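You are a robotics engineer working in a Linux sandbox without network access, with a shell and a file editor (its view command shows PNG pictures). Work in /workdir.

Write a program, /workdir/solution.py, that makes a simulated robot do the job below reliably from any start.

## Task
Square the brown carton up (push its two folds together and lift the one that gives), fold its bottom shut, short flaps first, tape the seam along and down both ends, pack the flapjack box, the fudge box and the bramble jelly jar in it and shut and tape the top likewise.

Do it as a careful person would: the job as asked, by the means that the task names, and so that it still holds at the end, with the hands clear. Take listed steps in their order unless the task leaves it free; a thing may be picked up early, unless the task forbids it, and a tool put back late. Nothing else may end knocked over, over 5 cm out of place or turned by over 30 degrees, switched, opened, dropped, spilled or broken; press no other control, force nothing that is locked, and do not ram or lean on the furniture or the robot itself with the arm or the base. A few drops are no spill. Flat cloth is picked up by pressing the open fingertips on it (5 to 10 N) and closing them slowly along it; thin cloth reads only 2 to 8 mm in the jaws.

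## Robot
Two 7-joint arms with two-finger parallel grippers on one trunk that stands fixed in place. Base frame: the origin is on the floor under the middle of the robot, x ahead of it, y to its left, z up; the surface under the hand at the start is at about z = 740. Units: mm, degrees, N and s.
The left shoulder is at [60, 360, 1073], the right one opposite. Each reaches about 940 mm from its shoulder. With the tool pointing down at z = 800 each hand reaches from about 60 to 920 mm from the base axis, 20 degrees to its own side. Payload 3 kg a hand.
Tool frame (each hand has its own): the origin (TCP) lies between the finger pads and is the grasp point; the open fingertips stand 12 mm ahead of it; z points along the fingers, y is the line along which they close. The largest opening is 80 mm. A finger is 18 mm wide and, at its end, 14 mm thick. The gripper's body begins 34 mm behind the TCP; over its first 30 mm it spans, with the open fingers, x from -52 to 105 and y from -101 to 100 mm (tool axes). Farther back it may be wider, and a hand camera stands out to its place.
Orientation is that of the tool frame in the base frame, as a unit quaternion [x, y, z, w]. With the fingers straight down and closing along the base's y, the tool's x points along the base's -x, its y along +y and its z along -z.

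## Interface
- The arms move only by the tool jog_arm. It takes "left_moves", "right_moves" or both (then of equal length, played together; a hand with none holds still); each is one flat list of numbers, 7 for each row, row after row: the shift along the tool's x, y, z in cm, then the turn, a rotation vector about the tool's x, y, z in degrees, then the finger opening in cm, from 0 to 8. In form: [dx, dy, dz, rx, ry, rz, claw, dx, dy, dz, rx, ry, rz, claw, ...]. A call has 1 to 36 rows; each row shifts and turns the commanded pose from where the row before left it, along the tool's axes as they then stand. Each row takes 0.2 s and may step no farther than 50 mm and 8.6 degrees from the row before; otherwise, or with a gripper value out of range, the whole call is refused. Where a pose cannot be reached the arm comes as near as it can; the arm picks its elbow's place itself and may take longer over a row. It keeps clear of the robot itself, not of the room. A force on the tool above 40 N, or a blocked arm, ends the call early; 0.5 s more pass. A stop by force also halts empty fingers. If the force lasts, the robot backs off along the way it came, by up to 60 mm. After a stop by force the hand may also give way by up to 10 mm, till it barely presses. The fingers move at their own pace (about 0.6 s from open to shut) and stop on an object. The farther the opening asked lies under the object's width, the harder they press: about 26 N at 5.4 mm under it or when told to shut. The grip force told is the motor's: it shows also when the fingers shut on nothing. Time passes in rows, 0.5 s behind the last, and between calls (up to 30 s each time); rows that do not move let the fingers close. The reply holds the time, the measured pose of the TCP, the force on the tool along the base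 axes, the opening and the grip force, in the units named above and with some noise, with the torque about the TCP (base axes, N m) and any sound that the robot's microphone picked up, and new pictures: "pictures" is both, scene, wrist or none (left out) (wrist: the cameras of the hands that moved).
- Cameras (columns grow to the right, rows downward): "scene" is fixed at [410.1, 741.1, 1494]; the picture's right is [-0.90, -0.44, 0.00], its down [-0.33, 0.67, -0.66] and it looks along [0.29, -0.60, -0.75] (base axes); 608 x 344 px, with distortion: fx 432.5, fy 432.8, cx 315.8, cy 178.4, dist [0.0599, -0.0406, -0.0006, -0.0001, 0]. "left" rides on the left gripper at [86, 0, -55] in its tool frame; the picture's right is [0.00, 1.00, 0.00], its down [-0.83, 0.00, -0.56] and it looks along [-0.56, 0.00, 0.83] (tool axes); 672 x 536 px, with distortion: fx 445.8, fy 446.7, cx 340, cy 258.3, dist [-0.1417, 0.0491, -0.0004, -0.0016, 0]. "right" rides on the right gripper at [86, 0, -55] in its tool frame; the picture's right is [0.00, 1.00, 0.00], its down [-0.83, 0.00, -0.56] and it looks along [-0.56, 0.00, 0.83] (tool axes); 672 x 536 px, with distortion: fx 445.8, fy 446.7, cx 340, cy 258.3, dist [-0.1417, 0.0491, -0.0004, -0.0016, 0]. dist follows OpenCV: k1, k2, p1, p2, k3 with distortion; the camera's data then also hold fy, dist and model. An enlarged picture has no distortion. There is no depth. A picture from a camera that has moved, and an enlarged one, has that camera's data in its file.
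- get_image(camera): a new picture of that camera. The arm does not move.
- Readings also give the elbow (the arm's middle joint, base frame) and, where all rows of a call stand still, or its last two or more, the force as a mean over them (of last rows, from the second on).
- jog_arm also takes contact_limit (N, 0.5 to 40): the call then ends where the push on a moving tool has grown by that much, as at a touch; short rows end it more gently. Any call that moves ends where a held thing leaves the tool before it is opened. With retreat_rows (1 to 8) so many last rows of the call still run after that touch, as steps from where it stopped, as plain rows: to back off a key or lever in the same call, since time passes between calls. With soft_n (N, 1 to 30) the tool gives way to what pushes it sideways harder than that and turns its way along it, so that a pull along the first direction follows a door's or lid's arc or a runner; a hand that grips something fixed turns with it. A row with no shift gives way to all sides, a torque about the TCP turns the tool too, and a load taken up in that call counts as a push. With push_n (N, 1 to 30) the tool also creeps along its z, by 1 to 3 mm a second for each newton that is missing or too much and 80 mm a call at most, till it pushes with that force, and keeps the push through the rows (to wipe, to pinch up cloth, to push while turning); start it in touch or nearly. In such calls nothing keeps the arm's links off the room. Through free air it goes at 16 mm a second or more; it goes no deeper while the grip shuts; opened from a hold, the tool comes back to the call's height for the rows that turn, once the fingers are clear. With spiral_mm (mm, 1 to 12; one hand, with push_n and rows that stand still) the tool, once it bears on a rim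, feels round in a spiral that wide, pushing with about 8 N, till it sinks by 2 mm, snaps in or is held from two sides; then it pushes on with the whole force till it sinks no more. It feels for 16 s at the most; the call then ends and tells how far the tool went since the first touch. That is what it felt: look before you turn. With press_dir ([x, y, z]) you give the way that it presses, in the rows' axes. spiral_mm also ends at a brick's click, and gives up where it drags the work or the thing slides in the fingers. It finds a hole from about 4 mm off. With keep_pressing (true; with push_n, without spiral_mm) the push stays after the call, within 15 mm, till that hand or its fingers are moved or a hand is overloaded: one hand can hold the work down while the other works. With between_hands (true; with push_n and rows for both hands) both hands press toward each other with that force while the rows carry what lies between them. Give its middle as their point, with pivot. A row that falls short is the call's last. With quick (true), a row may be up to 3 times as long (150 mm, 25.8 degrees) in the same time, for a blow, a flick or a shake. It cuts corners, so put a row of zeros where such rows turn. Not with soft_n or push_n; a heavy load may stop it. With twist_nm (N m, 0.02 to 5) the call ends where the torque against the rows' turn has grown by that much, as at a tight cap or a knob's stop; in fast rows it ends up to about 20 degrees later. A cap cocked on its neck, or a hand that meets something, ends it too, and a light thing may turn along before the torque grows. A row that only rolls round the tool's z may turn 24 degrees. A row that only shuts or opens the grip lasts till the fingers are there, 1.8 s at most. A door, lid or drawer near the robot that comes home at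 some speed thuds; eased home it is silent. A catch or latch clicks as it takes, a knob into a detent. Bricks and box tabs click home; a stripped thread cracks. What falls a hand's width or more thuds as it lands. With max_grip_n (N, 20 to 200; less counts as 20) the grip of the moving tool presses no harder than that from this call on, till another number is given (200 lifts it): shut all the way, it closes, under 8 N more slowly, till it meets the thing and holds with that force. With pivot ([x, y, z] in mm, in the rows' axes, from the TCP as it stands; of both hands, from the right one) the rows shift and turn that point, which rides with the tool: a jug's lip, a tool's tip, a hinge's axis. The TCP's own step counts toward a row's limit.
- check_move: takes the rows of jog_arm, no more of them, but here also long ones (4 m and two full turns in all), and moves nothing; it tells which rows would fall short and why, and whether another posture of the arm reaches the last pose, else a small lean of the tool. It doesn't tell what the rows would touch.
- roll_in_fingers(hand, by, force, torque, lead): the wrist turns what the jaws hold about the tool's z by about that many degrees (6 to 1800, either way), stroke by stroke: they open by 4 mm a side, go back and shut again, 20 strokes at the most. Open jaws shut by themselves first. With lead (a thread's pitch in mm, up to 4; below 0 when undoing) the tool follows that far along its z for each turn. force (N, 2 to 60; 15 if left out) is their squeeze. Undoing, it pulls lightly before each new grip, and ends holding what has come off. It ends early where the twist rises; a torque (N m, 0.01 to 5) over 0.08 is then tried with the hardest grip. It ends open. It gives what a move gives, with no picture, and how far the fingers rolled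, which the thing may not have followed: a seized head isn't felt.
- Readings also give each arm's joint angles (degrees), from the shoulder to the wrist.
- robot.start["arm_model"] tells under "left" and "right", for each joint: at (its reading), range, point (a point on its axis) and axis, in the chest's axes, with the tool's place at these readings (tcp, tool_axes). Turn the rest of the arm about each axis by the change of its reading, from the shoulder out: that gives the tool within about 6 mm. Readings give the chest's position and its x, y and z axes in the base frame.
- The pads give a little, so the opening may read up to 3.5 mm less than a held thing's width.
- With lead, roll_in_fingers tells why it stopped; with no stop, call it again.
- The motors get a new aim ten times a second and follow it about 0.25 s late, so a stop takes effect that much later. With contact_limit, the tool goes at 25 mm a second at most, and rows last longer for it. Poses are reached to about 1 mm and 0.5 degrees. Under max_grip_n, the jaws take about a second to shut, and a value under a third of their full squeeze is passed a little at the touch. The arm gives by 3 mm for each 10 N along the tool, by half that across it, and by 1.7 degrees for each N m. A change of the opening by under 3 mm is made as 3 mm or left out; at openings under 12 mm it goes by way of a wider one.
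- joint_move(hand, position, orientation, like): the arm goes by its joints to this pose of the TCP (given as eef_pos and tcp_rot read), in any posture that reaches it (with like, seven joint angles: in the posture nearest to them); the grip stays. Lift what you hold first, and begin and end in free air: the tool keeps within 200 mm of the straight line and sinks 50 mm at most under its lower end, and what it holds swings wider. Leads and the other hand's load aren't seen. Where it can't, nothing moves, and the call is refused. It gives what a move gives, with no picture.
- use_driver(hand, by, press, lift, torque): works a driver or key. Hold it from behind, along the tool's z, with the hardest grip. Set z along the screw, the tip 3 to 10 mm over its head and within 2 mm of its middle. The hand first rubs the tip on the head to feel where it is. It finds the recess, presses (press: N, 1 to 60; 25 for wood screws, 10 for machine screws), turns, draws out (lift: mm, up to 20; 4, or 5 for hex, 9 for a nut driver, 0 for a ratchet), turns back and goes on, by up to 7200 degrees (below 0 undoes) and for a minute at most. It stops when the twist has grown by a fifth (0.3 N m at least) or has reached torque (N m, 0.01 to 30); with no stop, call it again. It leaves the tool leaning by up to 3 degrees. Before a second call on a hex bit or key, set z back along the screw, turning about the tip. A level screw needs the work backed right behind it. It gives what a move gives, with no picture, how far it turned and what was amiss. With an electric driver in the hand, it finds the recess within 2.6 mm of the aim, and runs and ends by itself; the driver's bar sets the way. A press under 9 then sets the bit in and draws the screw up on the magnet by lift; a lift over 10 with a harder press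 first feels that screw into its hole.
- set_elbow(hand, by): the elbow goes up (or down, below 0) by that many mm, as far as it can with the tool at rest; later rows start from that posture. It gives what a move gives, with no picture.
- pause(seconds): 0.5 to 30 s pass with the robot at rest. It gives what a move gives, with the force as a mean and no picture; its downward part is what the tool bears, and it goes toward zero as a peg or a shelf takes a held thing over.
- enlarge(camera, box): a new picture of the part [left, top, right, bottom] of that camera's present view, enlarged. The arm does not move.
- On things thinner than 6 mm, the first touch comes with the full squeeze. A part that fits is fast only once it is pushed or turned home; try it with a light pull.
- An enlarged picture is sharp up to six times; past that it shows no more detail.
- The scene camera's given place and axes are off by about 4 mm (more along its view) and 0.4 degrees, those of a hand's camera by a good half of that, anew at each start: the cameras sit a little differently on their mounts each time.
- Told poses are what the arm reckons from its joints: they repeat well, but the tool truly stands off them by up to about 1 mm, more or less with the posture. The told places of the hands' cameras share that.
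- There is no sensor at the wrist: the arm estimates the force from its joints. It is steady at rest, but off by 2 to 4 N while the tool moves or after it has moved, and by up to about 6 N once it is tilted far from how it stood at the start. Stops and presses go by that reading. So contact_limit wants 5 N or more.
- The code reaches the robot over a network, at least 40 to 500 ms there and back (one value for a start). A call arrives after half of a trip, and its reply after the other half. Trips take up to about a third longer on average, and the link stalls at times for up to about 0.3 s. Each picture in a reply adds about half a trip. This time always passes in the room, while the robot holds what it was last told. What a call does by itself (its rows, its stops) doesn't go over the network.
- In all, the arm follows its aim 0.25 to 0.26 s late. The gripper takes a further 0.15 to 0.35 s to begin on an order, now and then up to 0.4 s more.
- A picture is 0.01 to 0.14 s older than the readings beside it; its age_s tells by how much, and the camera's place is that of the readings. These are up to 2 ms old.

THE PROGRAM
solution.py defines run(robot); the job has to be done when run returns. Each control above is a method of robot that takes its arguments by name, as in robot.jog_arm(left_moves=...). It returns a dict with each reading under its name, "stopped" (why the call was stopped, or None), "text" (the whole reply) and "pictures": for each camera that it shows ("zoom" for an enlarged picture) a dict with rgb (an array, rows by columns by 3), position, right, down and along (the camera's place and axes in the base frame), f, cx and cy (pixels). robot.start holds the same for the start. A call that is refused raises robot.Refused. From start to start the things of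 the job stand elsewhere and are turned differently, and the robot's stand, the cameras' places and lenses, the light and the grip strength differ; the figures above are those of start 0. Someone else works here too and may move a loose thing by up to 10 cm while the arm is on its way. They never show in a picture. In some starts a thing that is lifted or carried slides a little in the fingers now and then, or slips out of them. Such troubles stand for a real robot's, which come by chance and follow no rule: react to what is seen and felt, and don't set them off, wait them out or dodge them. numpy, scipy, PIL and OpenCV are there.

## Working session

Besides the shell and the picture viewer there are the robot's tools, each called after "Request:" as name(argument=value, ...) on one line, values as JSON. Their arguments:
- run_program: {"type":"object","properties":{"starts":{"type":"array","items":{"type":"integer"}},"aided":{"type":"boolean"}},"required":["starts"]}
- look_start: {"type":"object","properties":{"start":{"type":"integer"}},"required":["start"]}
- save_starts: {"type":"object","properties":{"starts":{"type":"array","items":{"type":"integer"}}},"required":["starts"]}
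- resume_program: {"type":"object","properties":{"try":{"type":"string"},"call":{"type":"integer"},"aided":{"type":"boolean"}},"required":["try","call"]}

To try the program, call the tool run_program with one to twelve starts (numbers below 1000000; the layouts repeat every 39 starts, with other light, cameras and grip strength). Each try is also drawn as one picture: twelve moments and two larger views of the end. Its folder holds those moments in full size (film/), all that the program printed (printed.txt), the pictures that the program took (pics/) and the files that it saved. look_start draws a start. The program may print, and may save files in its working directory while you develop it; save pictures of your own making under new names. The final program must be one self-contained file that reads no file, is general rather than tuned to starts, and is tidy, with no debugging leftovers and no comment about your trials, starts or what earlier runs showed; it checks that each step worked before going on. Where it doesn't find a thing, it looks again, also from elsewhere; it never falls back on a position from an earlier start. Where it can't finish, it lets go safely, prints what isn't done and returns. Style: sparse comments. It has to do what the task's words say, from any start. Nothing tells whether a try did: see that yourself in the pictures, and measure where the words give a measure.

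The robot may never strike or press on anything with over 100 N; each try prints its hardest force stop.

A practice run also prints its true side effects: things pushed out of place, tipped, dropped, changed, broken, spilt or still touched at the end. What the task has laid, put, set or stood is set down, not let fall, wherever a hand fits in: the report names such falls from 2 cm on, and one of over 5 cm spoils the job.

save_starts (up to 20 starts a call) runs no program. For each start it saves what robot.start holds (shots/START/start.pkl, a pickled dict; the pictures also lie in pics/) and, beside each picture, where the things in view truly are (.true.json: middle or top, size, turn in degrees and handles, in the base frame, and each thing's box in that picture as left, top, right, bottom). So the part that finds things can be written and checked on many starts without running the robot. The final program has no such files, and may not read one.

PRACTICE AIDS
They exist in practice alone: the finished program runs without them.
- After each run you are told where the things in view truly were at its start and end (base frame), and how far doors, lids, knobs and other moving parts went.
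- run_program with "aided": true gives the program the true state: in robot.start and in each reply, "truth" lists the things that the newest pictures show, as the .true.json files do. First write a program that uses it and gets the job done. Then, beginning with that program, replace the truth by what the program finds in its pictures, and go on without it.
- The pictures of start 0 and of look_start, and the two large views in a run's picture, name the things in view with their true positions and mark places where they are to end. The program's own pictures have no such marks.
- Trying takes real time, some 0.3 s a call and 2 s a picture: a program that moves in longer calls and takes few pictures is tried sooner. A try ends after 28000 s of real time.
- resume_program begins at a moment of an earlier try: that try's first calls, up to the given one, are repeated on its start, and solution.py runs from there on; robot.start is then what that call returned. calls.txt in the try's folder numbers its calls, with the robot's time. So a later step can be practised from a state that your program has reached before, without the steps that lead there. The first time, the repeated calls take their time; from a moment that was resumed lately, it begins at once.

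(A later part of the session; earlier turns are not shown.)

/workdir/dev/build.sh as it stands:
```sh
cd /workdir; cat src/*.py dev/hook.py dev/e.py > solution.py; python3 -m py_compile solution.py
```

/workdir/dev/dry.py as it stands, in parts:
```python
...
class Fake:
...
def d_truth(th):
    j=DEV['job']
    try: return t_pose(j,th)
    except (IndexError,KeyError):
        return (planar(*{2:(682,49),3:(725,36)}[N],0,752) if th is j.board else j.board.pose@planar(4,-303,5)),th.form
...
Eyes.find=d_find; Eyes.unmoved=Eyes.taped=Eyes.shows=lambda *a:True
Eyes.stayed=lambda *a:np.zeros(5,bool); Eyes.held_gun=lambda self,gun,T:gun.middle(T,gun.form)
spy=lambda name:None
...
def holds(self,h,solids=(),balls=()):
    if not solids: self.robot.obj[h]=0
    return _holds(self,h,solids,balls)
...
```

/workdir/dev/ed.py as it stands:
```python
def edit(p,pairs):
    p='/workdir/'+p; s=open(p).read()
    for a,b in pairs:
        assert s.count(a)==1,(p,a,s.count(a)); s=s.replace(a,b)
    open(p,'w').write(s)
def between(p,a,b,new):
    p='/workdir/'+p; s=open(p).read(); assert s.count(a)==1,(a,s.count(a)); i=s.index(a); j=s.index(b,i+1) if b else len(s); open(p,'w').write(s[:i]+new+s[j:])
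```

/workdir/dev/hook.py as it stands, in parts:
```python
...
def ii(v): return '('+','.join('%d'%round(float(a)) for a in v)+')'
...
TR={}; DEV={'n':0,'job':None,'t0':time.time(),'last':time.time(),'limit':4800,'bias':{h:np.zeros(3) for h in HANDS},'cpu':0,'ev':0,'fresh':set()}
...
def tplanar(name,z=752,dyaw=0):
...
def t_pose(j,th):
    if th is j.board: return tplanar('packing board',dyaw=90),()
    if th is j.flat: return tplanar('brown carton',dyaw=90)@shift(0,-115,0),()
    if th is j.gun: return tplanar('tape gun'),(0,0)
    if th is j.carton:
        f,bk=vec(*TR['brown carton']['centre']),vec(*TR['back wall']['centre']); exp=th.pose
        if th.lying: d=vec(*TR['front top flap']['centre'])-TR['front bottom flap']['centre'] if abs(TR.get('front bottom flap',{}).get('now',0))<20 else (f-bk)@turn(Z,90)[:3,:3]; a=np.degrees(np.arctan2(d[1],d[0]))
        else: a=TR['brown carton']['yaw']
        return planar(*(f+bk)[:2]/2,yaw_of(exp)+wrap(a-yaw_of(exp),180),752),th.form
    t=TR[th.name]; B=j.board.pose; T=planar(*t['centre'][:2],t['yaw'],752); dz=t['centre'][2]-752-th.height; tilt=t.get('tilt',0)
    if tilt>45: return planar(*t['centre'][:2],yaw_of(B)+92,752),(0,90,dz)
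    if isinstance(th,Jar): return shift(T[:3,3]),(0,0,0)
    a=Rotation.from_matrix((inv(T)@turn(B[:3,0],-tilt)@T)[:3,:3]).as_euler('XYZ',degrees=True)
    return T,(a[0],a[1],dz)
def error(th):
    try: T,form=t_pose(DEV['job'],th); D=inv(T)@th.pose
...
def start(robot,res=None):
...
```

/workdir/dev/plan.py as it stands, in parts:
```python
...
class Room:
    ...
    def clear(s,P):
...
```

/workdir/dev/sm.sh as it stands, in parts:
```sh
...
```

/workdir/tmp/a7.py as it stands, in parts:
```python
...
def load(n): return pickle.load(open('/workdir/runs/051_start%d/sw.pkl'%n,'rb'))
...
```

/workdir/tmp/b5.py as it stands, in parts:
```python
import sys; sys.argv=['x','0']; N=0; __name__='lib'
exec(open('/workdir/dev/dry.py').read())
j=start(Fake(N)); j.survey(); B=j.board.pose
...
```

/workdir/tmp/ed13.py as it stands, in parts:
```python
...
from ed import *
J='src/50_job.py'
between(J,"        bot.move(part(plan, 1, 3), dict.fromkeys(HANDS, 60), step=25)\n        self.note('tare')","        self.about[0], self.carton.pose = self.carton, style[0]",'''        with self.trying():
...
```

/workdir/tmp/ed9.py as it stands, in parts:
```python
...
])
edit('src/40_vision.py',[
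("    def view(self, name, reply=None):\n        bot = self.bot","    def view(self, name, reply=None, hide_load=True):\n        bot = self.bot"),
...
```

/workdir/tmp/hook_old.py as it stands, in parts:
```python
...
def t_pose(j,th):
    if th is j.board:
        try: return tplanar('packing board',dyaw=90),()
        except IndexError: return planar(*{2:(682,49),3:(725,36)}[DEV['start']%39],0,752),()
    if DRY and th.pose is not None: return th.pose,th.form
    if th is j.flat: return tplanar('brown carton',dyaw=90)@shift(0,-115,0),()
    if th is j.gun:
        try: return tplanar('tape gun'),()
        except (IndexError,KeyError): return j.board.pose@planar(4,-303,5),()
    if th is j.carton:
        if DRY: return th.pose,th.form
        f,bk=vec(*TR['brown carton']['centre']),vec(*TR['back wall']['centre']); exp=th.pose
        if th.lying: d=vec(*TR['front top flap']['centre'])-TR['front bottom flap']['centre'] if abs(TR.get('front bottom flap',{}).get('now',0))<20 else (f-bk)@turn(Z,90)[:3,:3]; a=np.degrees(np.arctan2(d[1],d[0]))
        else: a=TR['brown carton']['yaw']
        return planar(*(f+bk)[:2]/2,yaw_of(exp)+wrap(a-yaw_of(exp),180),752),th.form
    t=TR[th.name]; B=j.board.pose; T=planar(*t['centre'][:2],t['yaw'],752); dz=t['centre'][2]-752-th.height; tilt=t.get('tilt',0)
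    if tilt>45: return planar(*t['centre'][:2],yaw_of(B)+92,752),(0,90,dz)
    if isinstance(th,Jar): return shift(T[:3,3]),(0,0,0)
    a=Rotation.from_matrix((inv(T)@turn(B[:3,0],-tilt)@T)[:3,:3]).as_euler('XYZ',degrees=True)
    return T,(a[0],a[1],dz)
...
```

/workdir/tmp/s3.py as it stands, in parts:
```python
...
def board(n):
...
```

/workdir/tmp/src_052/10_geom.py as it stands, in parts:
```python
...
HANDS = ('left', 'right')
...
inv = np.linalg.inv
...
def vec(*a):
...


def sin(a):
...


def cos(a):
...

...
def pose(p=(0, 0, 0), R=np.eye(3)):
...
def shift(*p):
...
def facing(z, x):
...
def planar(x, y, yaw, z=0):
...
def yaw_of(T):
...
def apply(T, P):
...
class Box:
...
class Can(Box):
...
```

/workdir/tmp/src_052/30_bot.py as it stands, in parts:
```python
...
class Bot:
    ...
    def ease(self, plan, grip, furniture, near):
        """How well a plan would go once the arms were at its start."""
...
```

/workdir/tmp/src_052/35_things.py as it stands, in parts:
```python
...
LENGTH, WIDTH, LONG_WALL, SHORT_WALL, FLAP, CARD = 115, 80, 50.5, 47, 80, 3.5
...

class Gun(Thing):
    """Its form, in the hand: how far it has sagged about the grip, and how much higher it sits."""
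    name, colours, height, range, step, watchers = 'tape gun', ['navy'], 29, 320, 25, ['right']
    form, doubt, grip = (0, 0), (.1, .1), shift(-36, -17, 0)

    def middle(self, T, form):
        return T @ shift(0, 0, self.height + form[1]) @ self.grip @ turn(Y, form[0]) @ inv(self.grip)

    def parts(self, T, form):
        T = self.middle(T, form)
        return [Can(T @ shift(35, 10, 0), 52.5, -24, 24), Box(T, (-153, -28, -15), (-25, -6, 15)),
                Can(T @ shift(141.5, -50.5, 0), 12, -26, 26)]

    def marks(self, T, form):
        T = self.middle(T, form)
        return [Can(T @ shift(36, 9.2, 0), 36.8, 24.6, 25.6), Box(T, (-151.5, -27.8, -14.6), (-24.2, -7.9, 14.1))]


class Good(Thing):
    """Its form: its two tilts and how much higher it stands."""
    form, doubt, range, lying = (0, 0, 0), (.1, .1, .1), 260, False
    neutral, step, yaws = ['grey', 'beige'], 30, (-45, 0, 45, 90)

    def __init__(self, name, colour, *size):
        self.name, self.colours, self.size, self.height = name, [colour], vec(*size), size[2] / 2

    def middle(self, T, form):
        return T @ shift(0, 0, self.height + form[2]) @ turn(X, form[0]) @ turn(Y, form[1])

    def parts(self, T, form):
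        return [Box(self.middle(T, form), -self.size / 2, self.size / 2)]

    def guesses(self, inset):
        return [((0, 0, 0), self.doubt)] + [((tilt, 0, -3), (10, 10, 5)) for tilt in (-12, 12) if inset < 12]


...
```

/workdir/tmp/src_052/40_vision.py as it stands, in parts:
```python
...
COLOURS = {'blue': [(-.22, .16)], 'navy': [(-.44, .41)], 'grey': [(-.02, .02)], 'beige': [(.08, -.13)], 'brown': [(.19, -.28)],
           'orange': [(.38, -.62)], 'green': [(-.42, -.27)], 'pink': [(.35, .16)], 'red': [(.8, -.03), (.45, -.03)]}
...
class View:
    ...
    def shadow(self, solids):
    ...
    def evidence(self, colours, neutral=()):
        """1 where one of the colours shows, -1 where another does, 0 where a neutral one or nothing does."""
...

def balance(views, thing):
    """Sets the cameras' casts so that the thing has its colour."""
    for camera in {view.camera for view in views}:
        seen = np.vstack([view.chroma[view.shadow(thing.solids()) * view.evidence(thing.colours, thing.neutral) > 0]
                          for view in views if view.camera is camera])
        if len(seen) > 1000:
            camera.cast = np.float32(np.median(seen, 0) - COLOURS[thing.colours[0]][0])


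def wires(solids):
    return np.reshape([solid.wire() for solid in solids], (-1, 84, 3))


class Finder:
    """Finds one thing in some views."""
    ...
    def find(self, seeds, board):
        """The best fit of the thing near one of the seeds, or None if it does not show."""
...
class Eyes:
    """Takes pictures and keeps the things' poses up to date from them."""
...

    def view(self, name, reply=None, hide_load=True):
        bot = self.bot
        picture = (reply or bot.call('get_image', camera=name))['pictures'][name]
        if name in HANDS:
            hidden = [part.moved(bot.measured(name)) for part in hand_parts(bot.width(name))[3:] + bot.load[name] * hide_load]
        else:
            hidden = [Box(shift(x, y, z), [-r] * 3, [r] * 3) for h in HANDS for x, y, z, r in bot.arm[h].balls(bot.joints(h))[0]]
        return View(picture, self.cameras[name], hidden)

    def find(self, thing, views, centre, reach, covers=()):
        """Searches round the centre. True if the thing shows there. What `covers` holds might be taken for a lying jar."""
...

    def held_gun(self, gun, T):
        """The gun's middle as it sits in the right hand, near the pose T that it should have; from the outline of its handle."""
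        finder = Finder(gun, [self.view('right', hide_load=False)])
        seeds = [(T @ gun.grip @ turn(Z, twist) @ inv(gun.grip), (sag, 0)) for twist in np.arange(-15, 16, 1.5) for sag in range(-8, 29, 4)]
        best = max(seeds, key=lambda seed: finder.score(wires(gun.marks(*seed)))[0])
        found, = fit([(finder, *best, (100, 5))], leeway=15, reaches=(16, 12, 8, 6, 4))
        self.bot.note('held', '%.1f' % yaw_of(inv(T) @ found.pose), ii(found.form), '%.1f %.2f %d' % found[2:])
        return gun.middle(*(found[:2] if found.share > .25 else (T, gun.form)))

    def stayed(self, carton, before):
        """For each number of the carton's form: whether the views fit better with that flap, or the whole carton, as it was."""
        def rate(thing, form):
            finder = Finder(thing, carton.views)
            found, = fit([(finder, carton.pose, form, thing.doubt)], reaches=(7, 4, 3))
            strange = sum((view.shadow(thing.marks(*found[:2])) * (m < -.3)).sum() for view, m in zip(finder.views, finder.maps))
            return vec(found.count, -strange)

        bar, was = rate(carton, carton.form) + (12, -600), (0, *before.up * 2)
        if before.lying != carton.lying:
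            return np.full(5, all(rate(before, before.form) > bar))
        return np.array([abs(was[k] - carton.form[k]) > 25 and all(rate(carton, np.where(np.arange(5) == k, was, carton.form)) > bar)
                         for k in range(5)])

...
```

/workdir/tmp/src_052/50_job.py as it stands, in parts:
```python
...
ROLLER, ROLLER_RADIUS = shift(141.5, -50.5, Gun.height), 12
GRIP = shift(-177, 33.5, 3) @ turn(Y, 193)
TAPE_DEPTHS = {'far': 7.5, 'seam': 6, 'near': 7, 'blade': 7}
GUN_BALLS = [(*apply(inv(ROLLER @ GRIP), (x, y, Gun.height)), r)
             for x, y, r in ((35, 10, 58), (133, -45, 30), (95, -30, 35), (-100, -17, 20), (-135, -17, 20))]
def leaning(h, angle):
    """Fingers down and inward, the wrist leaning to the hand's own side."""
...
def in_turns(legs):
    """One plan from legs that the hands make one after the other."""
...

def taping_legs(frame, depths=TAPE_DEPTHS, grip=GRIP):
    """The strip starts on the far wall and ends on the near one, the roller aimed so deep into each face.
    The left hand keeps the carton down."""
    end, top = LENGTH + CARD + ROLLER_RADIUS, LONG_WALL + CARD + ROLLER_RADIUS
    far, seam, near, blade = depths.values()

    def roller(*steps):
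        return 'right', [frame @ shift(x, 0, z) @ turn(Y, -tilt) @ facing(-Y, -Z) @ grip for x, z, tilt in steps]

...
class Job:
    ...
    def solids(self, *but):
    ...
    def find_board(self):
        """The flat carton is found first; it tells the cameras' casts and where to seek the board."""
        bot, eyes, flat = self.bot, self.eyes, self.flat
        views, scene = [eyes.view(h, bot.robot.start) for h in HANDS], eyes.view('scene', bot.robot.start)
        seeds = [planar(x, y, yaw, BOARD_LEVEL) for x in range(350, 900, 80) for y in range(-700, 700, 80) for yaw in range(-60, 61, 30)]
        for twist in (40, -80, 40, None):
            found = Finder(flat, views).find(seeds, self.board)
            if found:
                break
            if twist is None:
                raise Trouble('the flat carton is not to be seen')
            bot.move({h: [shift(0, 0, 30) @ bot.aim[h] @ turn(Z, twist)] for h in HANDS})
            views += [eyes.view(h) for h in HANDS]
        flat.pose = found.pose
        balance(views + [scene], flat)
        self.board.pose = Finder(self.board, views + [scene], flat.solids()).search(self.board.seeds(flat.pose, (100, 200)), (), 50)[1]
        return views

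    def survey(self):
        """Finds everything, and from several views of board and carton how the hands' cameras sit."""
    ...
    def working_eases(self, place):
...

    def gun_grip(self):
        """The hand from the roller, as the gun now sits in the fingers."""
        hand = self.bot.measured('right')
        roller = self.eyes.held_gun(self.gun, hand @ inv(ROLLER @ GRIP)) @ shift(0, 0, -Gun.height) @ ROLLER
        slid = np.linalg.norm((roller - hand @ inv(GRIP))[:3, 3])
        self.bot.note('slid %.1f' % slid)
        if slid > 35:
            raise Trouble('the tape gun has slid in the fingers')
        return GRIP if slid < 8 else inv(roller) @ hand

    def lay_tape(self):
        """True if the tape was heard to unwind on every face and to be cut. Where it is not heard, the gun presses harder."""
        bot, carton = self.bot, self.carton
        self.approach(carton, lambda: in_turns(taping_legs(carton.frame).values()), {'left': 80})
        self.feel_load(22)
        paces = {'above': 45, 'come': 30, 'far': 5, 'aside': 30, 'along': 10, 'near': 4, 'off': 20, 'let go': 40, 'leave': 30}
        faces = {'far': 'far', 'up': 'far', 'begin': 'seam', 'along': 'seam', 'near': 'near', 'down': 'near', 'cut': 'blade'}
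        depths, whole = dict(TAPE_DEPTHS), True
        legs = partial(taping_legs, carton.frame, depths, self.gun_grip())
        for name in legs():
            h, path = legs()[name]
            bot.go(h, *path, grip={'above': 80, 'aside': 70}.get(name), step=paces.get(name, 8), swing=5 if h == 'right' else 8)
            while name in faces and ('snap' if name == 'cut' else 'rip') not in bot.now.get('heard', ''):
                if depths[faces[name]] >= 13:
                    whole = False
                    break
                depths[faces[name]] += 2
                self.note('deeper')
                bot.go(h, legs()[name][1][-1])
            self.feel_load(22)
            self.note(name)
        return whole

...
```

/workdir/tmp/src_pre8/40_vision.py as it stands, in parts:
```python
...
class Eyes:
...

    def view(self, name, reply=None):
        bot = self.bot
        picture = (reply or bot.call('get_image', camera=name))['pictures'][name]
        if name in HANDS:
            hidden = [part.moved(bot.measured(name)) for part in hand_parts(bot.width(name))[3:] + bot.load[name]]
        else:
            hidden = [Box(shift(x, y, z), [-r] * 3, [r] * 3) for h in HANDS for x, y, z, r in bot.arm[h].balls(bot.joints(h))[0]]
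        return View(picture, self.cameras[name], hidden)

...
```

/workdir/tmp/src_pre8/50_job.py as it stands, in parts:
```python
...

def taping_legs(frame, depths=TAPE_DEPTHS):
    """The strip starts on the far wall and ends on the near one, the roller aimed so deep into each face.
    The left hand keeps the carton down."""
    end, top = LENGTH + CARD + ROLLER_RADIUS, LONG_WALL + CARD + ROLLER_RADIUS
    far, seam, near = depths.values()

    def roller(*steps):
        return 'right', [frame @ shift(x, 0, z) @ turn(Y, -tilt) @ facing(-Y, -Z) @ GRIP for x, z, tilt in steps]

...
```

```bash
cd /workdir; cat > tmp/p1.py <<'EOF'
exec(open('/workdir/dev/ed.py').read())
edit('src/40_vision.py',[
("return vec(found.count, -strange)","return vec(found.count, -int(strange))"),
("def view(self, name, reply=None, hide_load=True):","def view(self, name, reply=None):"),
(" + bot.load[name] * hide_load]"," + bot.load[name]]"),
])
between('src/40_vision.py',"    def held_gun(self, gun, T):","    def stayed(self","")
between('src/35_things.py',"class Gun(Thing):","class Good(Thing):",'''class Gun(Thing):
    name, colours, height, range, step, watchers = 'tape gun', ['navy'], 29, 320, 25, ['right']

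    def parts(self, T, form):
        T = T @ shift(0, 0, self.height)
        return [Can(T @ shift(35, 10, 0), 52.5, -24, 24), Box(T, (-153, -28, -15), (-25, -6, 15)),
                Can(T @ shift(141.5, -50.5, 0), 12, -26, 26)]

    def marks(self, T, form):
        T = T @ shift(0, 0, self.height)
        return [Can(T @ shift(36, 9.2, 0), 36.8, 24.6, 25.6), Box(T, (-151.5, -27.8, -14.6), (-24.2, -7.9, 14.1))]


''')
between('src/50_job.py',"    def gun_grip(self):","    def lay_tape(self):","")
edit('src/50_job.py',[
("def taping_legs(frame, depths=TAPE_DEPTHS, grip=GRIP):","def taping_legs(frame, depths=TAPE_DEPTHS):"),
("@ facing(-Y, -Z) @ grip for x, z, tilt in steps]","@ facing(-Y, -Z) @ GRIP for x, z, tilt in steps]"),
("legs = partial(taping_legs, carton.frame, depths, self.gun_grip())","legs = partial(taping_legs, carton.frame, depths)"),
])
edit('dev/hook.py',[("return tplanar('tape gun'),(0,0)","return tplanar('tape gun'),()")])
edit('dev/dry.py',[("; Eyes.held_gun=lambda self,gun,T:gun.middle(T,gun.form)","")])
EOF
python3 tmp/p1.py; sh dev/build.sh
```

```text
(no output)
```

Request:
save_starts(starts=[1000,1001,1002,1003,1004,1005,1006,1007,1008,1009,1010,1011,1012,1013,1014,1015,1016,1017,1018,1019])

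```text
shots/1000: start.pkl, pics/000_scene.true.json, pics/000_right.true.json, pics/000_left.true.json
shots/1001: start.pkl, pics/000_scene.true.json, pics/000_right.true.json, pics/000_left.true.json
shots/1002: start.pkl, pics/000_scene.true.json, pics/000_right.true.json, pics/000_left.true.json
shots/1003: start.pkl, pics/000_scene.true.json, pics/000_right.true.json, pics/000_left.true.json
shots/1004: start.pkl, pics/000_scene.true.json, pics/000_right.true.json, pics/000_left.true.json
shots/1005: start.pkl, pics/000_scene.true.json, pics/000_right.true.json, pics/000_left.true.json
shots/1006: start.pkl, pics/000_scene.true.json, pics/000_right.true.json, pics/000_left.true.json
shots/1007: start.pkl, pics/000_scene.true.json, pics/000_right.true.json, pics/000_left.true.json
shots/1008: start.pkl, pics/000_scene.true.json, pics/000_right.true.json, pics/000_left.true.json
shots/1009: start.pkl, pics/000_scene.true.json, pics/000_right.true.json, pics/000_left.true.json
shots/1010: start.pkl, pics/000_scene.true.json, pics/000_right.true.json, pics/000_left.true.json
shots/1011: start.pkl, pics/000_scene.true.json, pics/000_right.true.json, pics/000_left.true.json
shots/1012: start.pkl, pics/000_scene.true.json, pics/000_right.true.json, pics/000_left.true.json
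shots/1013: start.pkl, pics/000_scene.true.json, pics/000_right.true.json, pics/000_left.true.json
shots/1014: start.pkl, pics/000_scene.true.json, pics/000_right.true.json, pics/000_left.true.json
shots/1015: start.pkl, pics/000_scene.true.json, pics/000_right.true.json, pics/000_left.true.json
shots/1016: start.pkl, pics/000_scene.true.json, pics/000_right.true.json, pics/000_left.true.json
shots/1017: start.pkl, pics/000_scene.true.json, pics/000_right.true.json, pics/000_left.true.json
shots/1018: start.pkl, pics/000_scene.true.json, pics/000_right.true.json, pics/000_left.true.json
shots/1019: start.pkl, pics/000_scene.true.json, pics/000_right.true.json, pics/000_left.true.json
```

Request:
save_starts(starts=[44,1020,1021,1022,1023,1024,1025,1026,1027,1028,1029,1030,1031,1032,1033,1034,1035,1036,1037,1038])

```text
shots/44: start.pkl, pics/000_scene.true.json, pics/000_right.true.json, pics/000_left.true.json
shots/1020: start.pkl, pics/000_scene.true.json, pics/000_right.true.json, pics/000_left.true.json
shots/1021: start.pkl, pics/000_scene.true.json, pics/000_right.true.json, pics/000_left.true.json
shots/1022: start.pkl, pics/000_scene.true.json, pics/000_right.true.json, pics/000_left.true.json
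shots/1023: start.pkl, pics/000_scene.true.json, pics/000_right.true.json, pics/000_left.true.json
shots/1024: start.pkl, pics/000_scene.true.json, pics/000_right.true.json, pics/000_left.true.json
shots/1025: start.pkl, pics/000_scene.true.json, pics/000_right.true.json, pics/000_left.true.json
shots/1026: start.pkl, pics/000_scene.true.json, pics/000_right.true.json, pics/000_left.true.json
shots/1027: start.pkl, pics/000_scene.true.json, pics/000_right.true.json, pics/000_left.true.json
shots/1028: start.pkl, pics/000_scene.true.json, pics/000_right.true.json, pics/000_left.true.json
shots/1029: start.pkl, pics/000_scene.true.json, pics/000_right.true.json, pics/000_left.true.json
shots/1030: start.pkl, pics/000_scene.true.json, pics/000_right.true.json, pics/000_left.true.json
shots/1031: start.pkl, pics/000_scene.true.json, pics/000_right.true.json, pics/000_left.true.json
shots/1032: start.pkl, pics/000_scene.true.json, pics/000_right.true.json, pics/000_left.true.json
shots/1033: start.pkl, pics/000_scene.true.json, pics/000_right.true.json, pics/000_left.true.json
shots/1034: start.pkl, pics/000_scene.true.json, pics/000_right.true.json, pics/000_left.true.json
shots/1035: start.pkl, pics/000_scene.true.json, pics/000_right.true.json, pics/000_left.true.json
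shots/1036: start.pkl, pics/000_scene.true.json, pics/000_right.true.json, pics/000_left.true.json
shots/1037: start.pkl, pics/000_scene.true.json, pics/000_right.true.json, pics/000_left.true.json
shots/1038: start.pkl, pics/000_scene.true.json, pics/000_right.true.json, pics/000_left.true.json
```

```bash
cd /workdir; cat > tmp/p2.py <<'EOF'
exec(open('/workdir/dev/ed.py').read())
between('src/40_vision.py',"def balance(views, thing):","def wires(solids):",'''def balance(views, thing):
    """Sets the cameras' casts so that the thing has its colour."""
    for camera in 2 * list({view.camera for view in views}):
        seen = np.vstack([view.chroma[(view.shadow(thing.solids()) * view.weight > .5) & (view.evidence(thing.colours, thing.neutral) >= 0)]
                          for view in views if view.camera is camera])
        if len(seen) > 1000:
            camera.cast = np.float32(np.median(seen, 0) - COLOURS[thing.colours[0]][0])


''')
edit('src/50_job.py',[
("""            found = Finder(flat, views).find(seeds, self.board)
            if found:
""","""            fits = []
            for warmth in (.07, -.07, 0):
                for h in HANDS:
                    eyes.cameras[h].cast = np.float32([warmth, -warmth])
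                fits.append(Finder(flat, views).find(seeds, self.board))
            if any(fits):
"""),
("        flat.pose = found.pose\n        balance(views + [scene], flat)","        flat.pose = max(filter(None, fits), key=lambda found: found.count).pose\n        balance(views + [scene], flat)"),
])
EOF
python3 tmp/p2.py; sh dev/build.sh
cat > tmp/fb.py <<'EOF'
import sys,json
sys.argv=[sys.argv[0],'fb'+sys.argv[1]]+sys.argv[1:]
import os; os.environ['SEE']='1'
__name__='lib'; exec(open('/workdir/dev/dry.py').read())
class Stop(Exception): pass
def mv(*a,**k): raise Stop()
for N in map(int,sys.argv[2:]):
    TR.clear(); j=start(Fake(N)); j.bot.move=mv; t=time.time()
    try:
        j.find_board(); print(N,'flat',error(j.flat)[1],'board',error(j.board)[1],[ii(100*c.cast) for c in j.eyes.cameras.values()],'%.0fs'%(time.time()-t),flush=True)
    except Stop: print(N,'NOT AT FIRST',flush=True)
EOF
export OMP_NUM_THREADS=1; (timeout 500 python3 tmp/fb.py 44 $(seq 1000 1018) > tmp/fb1.txt 2>&1 & timeout 500 python3 tmp/fb.py $(seq 1019 1038) > tmp/fb2.txt 2>&1; wait); cat tmp/fb1.txt tmp/fb2.txt | sed "s/'//g; s/err//g"
```

```text
44 flat (-2.0,-1.1,-0.3) board (1.5,1.4,-0.3) [(-8,8), (-9,8), (-11,10)] 4s
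1000 flat (1.8,-1.4,-0.3) board (-4.4,-5.5,-1.1) [(-1,1), (-5,5), (-1,0)] 4s
1001 flat (3.7,-1.4,0.1) board (-1.7,-34.0,-0.7) [(-3,9), (-1,7), (-2,5)] 4s
1002 flat (-0.5,0.6,0.1) board (0.2,-7.7,-0.7) [(2,6), (-2,5), (1,0)] 3s
1003 flat (-3.1,0.7,0.2) board (-8.8,-3.6,-0.2) [(5,-2), (7,-5), (5,-5)] 3s
1004 flat (1.9,-2.1,0.6) board (-5.1,-9.2,-0.1) [(3,0), (-2,1), (-5,2)] 3s
1005 flat (-1.0,-1.7,-0.3) board (-4.0,-0.4,-1.1) [(-3,4), (1,2), (-7,8)] 4s
1006 flat (1.8,-5.8,0.1) board (-0.7,-4.9,-0.7) [(-1,-1), (-1,1), (-4,-1)] 3s
1007 flat (-3.4,-1.2,-0.3) board (-0.8,-2.7,-0.3) [(-5,4), (-4,1), (-1,1)] 3s
1008 flat (-0.6,-0.1,0.4) board (0.1,3.8,0.4) [(-2,4), (-2,2), (0,-1)] 3s
1009 flat (-5.9,-0.2,-0.2) board (-2.4,0.4,-0.2) [(1,-3), (1,-3), (0,0)] 4s
1010 flat (-0.9,1.4,-0.4) board (0.5,-5.5,-0.4) [(-4,6), (-4,5), (-3,3)] 4s
1011 flat (-0.8,-4.4,-0.3) board (-2.5,-0.4,-0.7) [(1,0), (4,-1), (4,-2)] 4s
1012 flat (3.2,-0.4,0.2) board (-1.5,-2.0,-0.5) [(-9,9), (1,0), (6,0)] 3s
1013 flat (-2.4,-1.2,-0.3) board (-0.1,-3.0,-0.3) [(2,-4), (10,-9), (3,-5)] 4s
1014 flat (0.5,-1.7,-0.4) board (-4.9,-3.3,-0.4) [(0,1), (-3,1), (3,0)] 3s
1015 flat (1.6,1.7,-0.6) board (4.1,0.2,-1.0) [(-1,6), (0,5), (1,6)] 4s
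1016 flat (3.4,-3.6,-0.1) board (3.1,-1.7,0.9) [(8,-4), (0,-2), (4,-4)] 4s
1017 flat (-0.5,2.5,-0.4) board (2.2,7.8,0.0) [(0,-1), (5,-6), (2,-6)] 3s
1018 flat (3.1,-0.1,0.0) board (-3.1,-3.0,0.0) [(1,2), (-5,4), (-1,7)] 4s
1019 flat (-1.1,-4.8,0.1) board (-5.5,-4.9,-0.7) [(3,2), (4,1), (2,2)] 3s
1020 flat (-0.5,-3.4,0.5) board (-7.8,-61.0,-0.4) [(2,0), (-1,2), (-3,6)] 4s
1021 flat (-1.5,3.1,0.2) board (-9.3,0.2,-0.3) [(-3,2), (1,-3), (0,0)] 4s
1022 flat (-4.9,0.9,-1.0) board (0.7,-0.6,-1.0) [(0,-2), (-1,-2), (0,-4)] 4s
1023 flat (-4.9,-0.2,-0.4) board (-0.2,-5.8,-0.0) [(-3,7), (-5,8), (-4,6)] 3s
1024 flat (-3.3,-0.6,-0.4) board (-11.3,-2.2,-1.2) [(3,-2), (0,-1), (1,-3)] 3s
1025 flat (0.9,-0.6,-0.1) board (0.8,-3.5,0.7) [(-1,0), (-2,3), (-1,-1)] 3s
1026 flat (1.3,-1.9,-0.1) board (-3.6,-4.3,-1.0) [(2,0), (4,3), (5,-2)] 3s
1027 flat (0.3,-0.2,0.4) board (3.3,1.1,0.4) [(3,-3), (6,-5), (5,-5)] 3s
1028 flat (0.2,-1.5,-0.4) board (0.3,-5.3,-0.7) [(-4,5), (-2,0), (0,1)] 4s
1029 flat (-0.8,-2.1,-0.3) board (-6.2,-4.9,-1.9) [(-1,7), (-3,7), (-4,6)] 3s
1030 flat (0.5,-3.5,0.5) board  [(0,6), (5,-1), (1,2)] 4s
1031 flat (-3.6,-0.1,-0.5) board (2.2,-1.6,-0.5) [(2,1), (1,-1), (4,-1)] 4s
1032 flat (1.5,0.5,0.1) board (-4.7,-3.7,-1.0) [(-5,4), (-4,2), (-1,-1)] 3s
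1033 flat (3.7,-2.2,0.2) board (-4.1,-3.6,-0.6) [(-6,10), (-7,10), (-6,5)] 5s
1034 flat (1.1,-1.8,-0.3) board  [(-2,1), (-2,0), (1,-1)] 4s
1035 flat (1.6,-2.0,-0.3) board (3.9,-7.9,-0.3) [(2,-1), (2,-3), (2,-2)] 3s
1036 flat (-1.8,1.9,-0.1) board (0.5,0.2,-0.5) [(2,-3), (7,-7), (2,-5)] 3s
1037 flat (-0.8,-0.8,0.0) board (-3.2,-1.9,-0.7) [(-5,9), (1,3), (2,2)] 3s
1038 flat (1.8,1.4,0.4) board (-3.4,-4.5,-1.4) [(-3,8), (-5,7), (-6,7)] 4s
```

```bash
cd /workdir; cat tmp/b1.py; ls -t tmp/*.py | head; for s in 53 77 62 51; do echo == $s; sh dev/sm.sh 052_start$s 200 14; done
```

```text
import sys; ZZ=float(sys.argv[2]); sys.argv=['x',sys.argv[1]]; N=int(sys.argv[1]); __name__='lib'
exec(open('/workdir/dev/dry.py').read())
j=start(Fake(N)); j.survey(); B=j.board.pose
j.bot.holds('right',balls=GUN_BALLS)
for v in (-104,-76,-48):
  for u in (100,130,160,190,220,250,280):
    row=[]
    for yaw in range(-6,49,6):
        P=in_turns(taping_legs(B@planar(v,u,yaw,LONG_WALL+ZZ)).values())
        e=min(j.ease({h:P[h]},22,*j.about) for h in HANDS)
        row.append('%2d'%min(99,100*e) if e>0 else ' .')
    print('%4d %4d '%(v,u),' '.join(row),flush=True)
tmp/fb.py
tmp/p2.py
tmp/p1.py
tmp/c3.py
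tmp/b5.py
tmp/b1.py
tmp/c2.py
tmp/c1.py
tmp/ed13.py
tmp/ed12.py
== 53
2 make_room: room flapjack box 56 [left, right] False
2 make_room: room fudge box 24 [left, right] True
2 make_room: room bramble jelly jar 155 [right] False
3 square_up: astray 13
4 tip_over: astray 22
4 tip_over: astray 17
8 tape: 134 316s TROUBLE the arms have no way to their next move
8 tape: 153 347s TROUBLE the arms have no way to their next move
8 tape: 172 379s TROUBLE the arms have no way to their next move
8 tape: end call 182 real 847 s cpu 76
solution.py:908: RuntimeWarning: overflow encountered in scalar negative
  return vec(found.count, -strange)
Stopped: the arms have no way to their next move. Not done: tape the bottom, turn the carton over, pack the flapjack box, pack the fudge box, pack the
== 77
2 make_room: room flapjack box 134 [left, right] False
2 make_room: room fudge box 7 [left, right] True
2 make_room: room bramble jelly jar 94 [right] False
3 square_up: astray 19
4 tip_over: astray 13
4 tip_over: astray 17
8 tape: held -0.8 (3,0) 15.0 0.77 24
8 tape: slid 8.1
8 tape: ! 148 jog_arm {right hand out of reach, approached as far as the arm can: "row 16 (row 16: the arm would meet the robots body; short by 7.0 mm and 2.0 degrees)"}
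8 tape: 148 356s TROUBLE a hand did not reach its place
8 tape: ! 150 jog_arm {the right upper arm leant on something, up to 6 N: }
8 tape: refused it found no way there; nothing moved
8 tape: ! 153 other posture right (-72,-68,23,124,66,111,-37) (-39,-58,17,127,49,88,-25)
8 tape: astray 23
solution.py:908: RuntimeWarning: overflow encountered in scalar negative
  return vec(found.count, -strange)
Stopped: a hand did not reach its place. Not done: tape the bottom, turn the carton over, pack the flapjack box, pack the fudge box, pack the bramble 
== 62
2 make_room: room flapjack box 17 [left, right] True
2 make_room: room fudge box 42 [left, right] True
2 make_room: room bramble jelly jar 111 [right] False
3 square_up: astray 13
4 tip_over: astray 17
4 tip_over: astray 12
4 tip_over: astray 20
6 fold_short_flaps: astray 14
8 tape: held -1.4 (7,0) 15.0 0.43 13
8 tape: slid 22.8
8 tape: 142 350s deeper
8 tape: 143 351s deeper
8 tape: 144 352s deeper
8 tape: ! 152 swerve right (-32,-22,8,161,76,112,10) (-34,-28,2,177,62,109,-39) (-49,-33,18,174,68,120,-26) other (-8,61,66,99,-41,26,-31)
solution.py:908: RuntimeWarning: overflow encountered in scalar negative
  return vec(found.count, -strange)
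Stopped: a hand did not reach its place. Not done: tape the bottom, turn the carton over, pack the flapjack box, pack the fudge box, pack the bramble 
== 51
0 survey: astray 12
0 survey: 12 e1 find flat carton [0.2 0.54 1095] err(2.0,-2.9,-0.6) 
3 square_up: astray 20
6 fold_short_flaps: astray 18
8 tape: ! 101 jog_arm stopped in row 11 (right hand): the held thing left the tool; the commanded pose is now the measured one {heard: thud}
8 tape: 101 257s TROUBLE a move was stopped in row 11 (right hand): the held thing left the tool
8 tape: 105 e24 find tape gun [0.7 0.78 90] err(1.3,0.9,-0.8) moved 46 (0,0)
8 tape: 107 267s TROUBLE the arms have no way to their next move
8 tape: 113 276s TROUBLE the arms have no way to their next move
8 tape: end call 117 real 616 s cpu 91
solution.py:908: RuntimeWarning: overflow encountered in scalar negative
  return vec(found.count, -strange)
Stopped: the arms have no way to their next move. Not done: tape the bottom, turn the carton over, pack the flapjack box, pack the fudge box, pack the
```

```bash
cd /workdir; grep -n "station\|== 8" runs/052_start77/log.txt | head; awk '/== 8 /{f=1} f' runs/052_start77/log.txt | grep -v heard | cut -c1-200 | head -40; cat > tmp/l1.py <<'EOF'
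import sys; sys.argv=['x','l1']; __name__='lib'
exec(open('/workdir/dev/dry.py').read())
for N in range(39):
    TR.clear(); j=start(Fake(N)); B=d_truth(j.board)[0]
    print(N,ii([*B[:2,3],yaw_of(B)]),end='; ')
EOF
python3 tmp/l1.py
```

```text
14:== 1 choose_station call 12 real 56 cpu 3
15:    station (-104,115,0) 42 0 0.25
16:    station (-104,100,0) 42 2 0.26
164:== 8 tape call 124 real 658 cpu 81
== 8 tape call 124 real 658 cpu 81
    ready 0 [0.61] [('r',)]
    126 e27 find tape gun ['0.6 0.92 120'] err(1.6,0.8,-0.2)  (0,0)
    ready 0 [0.55] [('r', '(-47,-21,-1,153,-2,62,-6)')]
    129 e28 confirm tape gun 0.3 1.2 0.91 62 0.4 62 err(1.6,0.9,-0.2)  
133 316s tape gun 21.8 28.8 l e(0,-1,0) F(1,3,-2) r e(0,0,0) F(1,-3,-7) | br(-162,161,131) ba(-56,36,131) 176.0 90 bbf=46 fbf=44 ftf=1 lbf=88 lw=89 rbf=88 rw=89
    ready 0 [0.01] [('l',), ('r', '(-25,36,19,82,91,91,83)')]
    136 e29 confirm carton 2.9 1.4 0.83 279 3.7 283 err(0.9,-0.1,-0.3)  
    held -0.8 (3,0) 15.0 0.77 24
    slid 8.1
139 328s hold l e(-1,-1,7) F(2,1,10) r e(0,0,0) F(1,0,-4) | br(-162,160,131) ba(-57,35,132) 175.0 90 bbf=87 fbf=87 lbf=90 lw=89 rbf=90 rw=89
140 330s come l e(-1,-1,7) F(0,0,0) r e(0,0,0) F(0,0,0) | br(-162,160,131) ba(-57,35,132) 175.0 90 bbf=87 fbf=88 lbf=90 lw=89 rbf=90 rw=89
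141 331s far l e(-2,-1,7) F(-2,1,-1) r e(1,0,0) F(5,1,0) | br(-162,159,132) ba(-57,34,132) 175.0 90 bbf=88 btf=2 fbf=88 lbf=90 lw=89 rbf=90 rw=89
142 333s up l e(-2,-1,7) F(-3,1,-1) r e(0,0,0) F(4,-1,-1) | br(-162,159,132) ba(-57,34,133) 175.0 90 bbf=88 btf=2 fbf=88 lbf=90 lw=89 rbf=90 rw=89
143 338s over l e(-1,0,6) F(0,0,-4) r e(1,1,4) F(1,-1,9) | br(-162,160,131) ba(-57,35,131) 175.0 90 bbf=90 fbf=90 lbf=90 lw=89 rbf=90 rw=89
144 340s begin l e(-1,0,5) F(0,1,-3) r e(1,1,4) F(2,0,11) | br(-162,160,131) ba(-57,35,131) 175.0 90 bbf=90 fbf=90 lbf=90 lw=89 rbf=90 rw=89
147 352s along l e(-1,0,5) F(-2,2,-4) r e(1,0,2) F(2,-1,8) | br(-162,160,131) ba(-57,35,132) 175.0 90 bbf=90 fbf=90 lbf=90 lw=89 rbf=90 rw=89
  ! 148 jog_arm  {'right hand out of reach, approached as far as the arm can': "row 16 (row 16: the arm would meet the robot's body; short by 7.0 mm and 2.0 degrees)"}
148 356s TROUBLE a hand did not reach its place l e(0,0,5) F(0,1,-3) r e(0,0,0) F(-1,-1,-1) | br(-162,160,131) ba(-57,35,131) 175.0 90 bbf=90 fbf=90 lbf=90 lw=89 rbf=90 rw=89
  ! 150 jog_arm  {'the right upper arm leant on something, up to 6 N': ''}
    ready 0 [0.82] [('r', '(-72,-68,23,124,66,111,-37)', '(-114,-53,58,145,35,85,-42)')]
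    refused it found no way there; nothing moved
  ! 153 other posture right (-72,-68,23,124,66,111,-37) (-39,-58,17,127,49,88,-25)
    astray 23
156 368s down l e(0,0,1) F(-1,2,-12) r e(-1,0,0) F(0,-1,-4) | br(-162,163,131) ba(-55,38,131) 176.0 90 bbf=90 fbf=90 ftf=1 lbf=90 lw=89 rbf=90 rw=89
159 373s put back l e(0,0,1) F(-1,2,-12) r e(0,0,0) F(0,-2,1) | br(-162,163,131) ba(-55,38,131) 176.0 90 bbf=90 fbf=90 ftf=1 lbf=90 lw=89 rbf=90 rw=89
    ready 0 [0.72] [('r',)]
    161 e30 find tape gun ['0.6 0.90 116'] err(1.2,1.1,-0.4)  (0,0)
    ready 0 [0.8] [('r', '(-127,-76,71,147,56,95,-56)')]
    astray 32
    ready 0 [1.0] [('r',)]
    165 e31 confirm tape gun 0.2 1.2 0.97 65 0.3 65 err(1.2,1.1,-0.4)  
169 387s tape gun 21.8 29.0 l e(0,0,1) F(0,0,-12) r e(0,0,0) F(1,0,-3) | br(-162,163,131) ba(-55,38,131) 176.0 90 bbf=90 fbf=90 ftf=1 lbf=90 lw=89 rbf=90 rw=89
    ready 0 [0.01] [('r', '(-25,36,19,82,91,91,83)'), ('l',)]
    refused it found no way there; nothing moved
    174 e32 confirm carton 5.0 2.0 0.46 155 13.4 177 err(-1.0,-1.8,-0.3)  
    held -0.3 (2,0) 15.0 0.74 23
    slid 6.5
177 401s hold l e(-1,0,5) F(-1,1,-3) r e(0,0,0) F(0,1,-1) | br(-162,162,131) ba(-55,38,131) 176.0 90 bbf=90 btf=1 fbf=90 ftf=1 lbf=90 lw=89 rbf=90 rw=89
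178 403s come l e(-1,0,5) F(0,0,0) r e(0,0,1) F(0,0,0) | br(-162,162,131) ba(-55,38,132) 176.0 90 bbf=90 btf=1 fbf=90 lbf=90 lw=89 rbf=90 rw=89
0 (576,16,1); 1 (621,8,0); 2 (682,49,0); 3 (725,36,0); 4 (623,23,0); 5 (625,21,-1); 6 (632,17,-1); 7 (570,-7,0); 8 (723,78,1); 9 (682,26,0); 10 (722,46,0); 11 (622,2,0); 12 (577,44,0); 13 (679,51,0); 14 (518,-435,-45); 15 (629,39,0); 16 (731,2,0); 17 (730,19,0); 18 (630,14,0); 19 (635,45,0); 20 (731,21,1); 21 (547,-419,-45); 22 (526,-431,-45); 23 (536,-429,-45); 24 (638,2,0); 25 (570,3,0); 26 (632,-2,1); 27 (730,13,1); 28 (572,49,0); 29 (634,25,-1); 30 (632,26,0); 31 (535,-428,-45); 32 (723,16,0); 33 (632,21,-1); 34 (629,34,1); 35 (676,60,1); 36 (626,3,1); 37 (676,-14,0); 38 (540,-410,-45); 
```

```bash
cd /workdir; cat > tmp/b6.py <<'EOF'
import sys; N=int(sys.argv[1]); ZZ=float(sys.argv[2]); sys.argv=['x','b6'+sys.argv[1]+sys.argv[2]]; __name__='lib'
exec(open('/workdir/dev/dry.py').read())
j=start(Fake(N)); j.survey(); B=j.board.pose
print(N,ZZ,[(g.name[:3],ii(apply(inv(B),g.pose[:3,3])[:2])) for g in j.goods])
j.bot.holds('right',balls=GUN_BALLS)
yaws=range(0,61,6); print('          ',' '.join('%2d'%y for y in yaws))
for v in (-104,-90,-76,-60,-40):
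  for u in (100,130,160,190,220,250):
    row=[]
    for yaw in yaws:
        P=in_turns(taping_legs(B@planar(v,u,yaw,LONG_WALL+ZZ)).values())
        e=j.ease({'right':P['right']},22,*j.about)
        if e>0: e=min(e,j.ease({'left':P['left']},80,*j.about))
        row.append('%2d'%min(99,100*e) if e>0 else ' .')
    print('%4d %4d '%(v,u),' '.join(row),flush=True)
EOF
export OMP_NUM_THREADS=1; (timeout 500 python3 tmp/b6.py 38 80 > tmp/o1.txt 2>&1 & timeout 500 python3 tmp/b6.py 38 3.5 > tmp/o2.txt 2>&1; wait); paste tmp/o1.txt tmp/o2.txt
```

```text
38 80.0 [('fla', '(51,373)'), ('fud', '(-112,267)'), ('bra', '(110,243)')]	38 3.5 [('fla', '(51,373)'), ('fud', '(-112,267)'), ('bra', '(110,243)')]
            0  6 12 18 24 30 36 42 48 54 60	            0  6 12 18 24 30 36 42 48 54 60
-104  100   .  .  .  .  .  .  . 28 14 16 71	-104  100   .  .  .  .  .  . 50 42 43 55 77
-104  130   .  .  .  .  .  .  . 69 66 71 57	-104  130  11  .  .  .  .  . 50 42 43 55  .
-104  160   . 14  .  .  .  .  9 73 77 33  .	-104  160   . 40 11  .  3 26 50 42 44  .  .
-104  190   . 39 34  1  .  8 45 77  .  .  .	-104  190   . 65 72 55 53 69 50 42  .  .  .
-104  220   .  . 88 67 52 60 90  .  .  .  .	-104  220   . 63 99 99 98 69 50  .  .  .  .
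-104  250   .  . 99 99 99 99  .  .  .  .  .	-104  250   .  . 99 99 98 69  .  .  .  .  .
 -90  100   .  .  .  .  .  . 17 53 19 59 74	 -90  100   .  .  .  .  .  . 12  4  5 17 40
 -90  130   .  .  .  .  .  . 24 76 69 69  .	 -90  130   .  .  .  .  . 11 12  4  5  .  .
 -90  160   . 19  .  .  .  . 38 71 67  .  .	 -90  160   . 48 22 13 21 31 12  4  .  .  .
 -90  190   .  . 42 15  9 28 69 72  .  .  .	 -90  190   . 78 82 67 60 31 12  .  .  .  .
 -90  220   .  . 88 78 68 79 80  .  .  .  .	 -90  220   .  . 99 98 60 31  .  .  .  .  .
 -90  250   .  .  . 99 99 94  .  .  .  .  .	 -90  250   .  . 99 98 60 15  .  .  .  .  .
 -76  100   .  .  .  .  .  . 41 62 47 71 50	 -76  100   .  .  .  .  .  .  .  .  .  .  .
 -76  130   .  .  .  .  .  . 57 71 65  .  .	 -76  130   .  .  .  .  .  .  .  .  .  .  .
 -76  160   .  .  .  .  .  6 68 70  .  .  .	 -76  160   .  . 14  . 21  .  .  .  .  .  .
 -76  190   .  . 49 28 27 50 81  .  .  .  .	 -76  190   .  . 14  . 21  .  .  .  .  .  .
 -76  220   .  .  . 90 83 94  .  .  .  .  .	 -76  220   .  . 14  . 21  .  .  .  .  .  .
 -76  250   .  .  . 99 99 42  .  .  .  .  .	 -76  250   .  .  .  . 21  .  .  .  .  .  .
 -60  100   .  .  .  .  .  . 63 63 63 55  .	 -60  100   .  .  .  .  .  .  .  .  .  .  .
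 -60  130   .  .  .  .  .  3 76 67 50  .  .	 -60  130   .  .  .  .  .  .  .  .  .  .  .
 -60  160   .  .  0  .  . 35 75 53  .  .  .	 -60  160   .  .  .  .  .  .  .  .  .  .  .
 -60  190   .  .  . 45 49 76 65  .  .  .  .	 -60  190   .  .  .  .  .  .  .  .  .  .  .
 -60  220   .  .  . 90 92 82  .  .  .  .  .	 -60  220   .  .  .  .  .  .  .  .  .  .  .
 -60  250   .  .  . 74 98  .  .  .  .  .  .	 -60  250   .  .  .  .  .  .  .  .  .  .  .
 -40  100   .  .  .  .  . 38 22 13 15  .  .	 -40  100   .  .  .  .  .  .  .  .  .  .  .
 -40  130   .  .  .  .  . 41 22 13  .  .  .	 -40  130   .  .  .  .  .  .  .  .  .  .  .
 -40  160   .  .  . 13 31 41 22  .  .  .  .	 -40  160   .  .  .  .  .  .  .  .  .  .  .
 -40  190   .  .  . 67 69 41  .  .  .  .  .	 -40  190   .  .  .  .  .  .  .  .  .  .  .
 -40  220   .  .  .  . 69  .  .  .  .  .  .	 -40  220   .  .  .  .  .  .  .  .  .  .  .
 -40  250   .  .  .  .  .  .  .  .  .  .  .	 -40  250   .  .  .  .  .  .  .  .  .  .  .
```

```bash
cd /workdir; cat > tmp/p3.py <<'EOF'
exec(open('/workdir/dev/ed.py').read())
between('src/50_job.py',"GUN_BALLS = [","def leaning(h, angle):",'''GUN_BALLS = [(*apply(inv(ROLLER @ GRIP), (x, y, Gun.height)), r) for x, y, r in (
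    *[(35 + 26 * cos(a), 10 + 26 * sin(a), 35) for a in range(0, 360, 60)], (133, -45, 30), (95, -30, 35), (-100, -17, 20), (-135, -17, 20))]


''')
EOF
python3 tmp/p3.py; sh dev/build.sh
cat > tmp/b7.py <<'EOF'
import sys; N=int(sys.argv[1]); sys.argv=['x','b7'+sys.argv[1]]; __name__='lib'
exec(open('/workdir/dev/dry.py').read())
j=start(Fake(N)); j.survey(); B=j.board.pose
places={38:[(-104,130,42),(-104,145,45),(-104,160,42),(-104,160,48),(-90,145,45),(-104,190,36),(-104,190,42),(-104,220,18),(-104,250,18)],0:[(-35,10,-18),(-35,10,-24),(-60,10,-18),(-35,40,-18)]}[N]
print('foot goods tapeT tapeB tip tip pinB shortB pinT shortT')
for p in places:
    t=time.time(); print(N,p,ii(100*np.minimum(.99,list(j.working_eases(B@planar(*p))))),'%.1f'%(time.time()-t))
EOF
export OMP_NUM_THREADS=1; (timeout 500 python3 tmp/b7.py 38 > tmp/o1.txt 2>&1 & timeout 500 python3 tmp/b7.py 0 > tmp/o2.txt 2>&1; wait); cat tmp/o1.txt tmp/o2.txt
```

```text
foot goods tapeT tapeB tip tip pinB shortB pinT shortT
38 (-104, 130, 42) (99,21,42,52,99,99,99,99,91,99) 1.6
38 (-104, 145, 45) (99,18,42,61,99,99,41,99,67,99) 1.7
38 (-104, 160, 42) (99,18,42,66,99,99,99,99,66,99) 1.6
38 (-104, 160, 48) (99,18,37,61,99,99,73,99,64,99) 1.7
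38 (-90, 145, 45) (99,19,4,61,99,99,77,99,76,99) 1.6
38 (-104, 190, 36) (99,18,51,46,99,99,87,99,99,99) 1.5
38 (-104, 190, 42) (99,20,42,66,99,99,97,99,82,99) 1.5
38 (-104, 220, 18) (99,25,66,66,31,0,69,99,74,99) 1.7
38 (-104, 250, 18) (99,25,66,66,0,0,76,99,71,99) 1.6
foot goods tapeT tapeB tip tip pinB shortB pinT shortT
0 (-35, 10, -18) (99,99,66,66,68,74,99,99,99,99) 1.7
0 (-35, 10, -24) (99,99,24,22,57,63,99,96,99,99) 1.7
0 (-60, 10, -18) (99,99,56,59,59,70,99,99,99,99) 1.9
0 (-35, 40, -18) (99,99,37,59,77,84,99,99,99,99) 1.7
```

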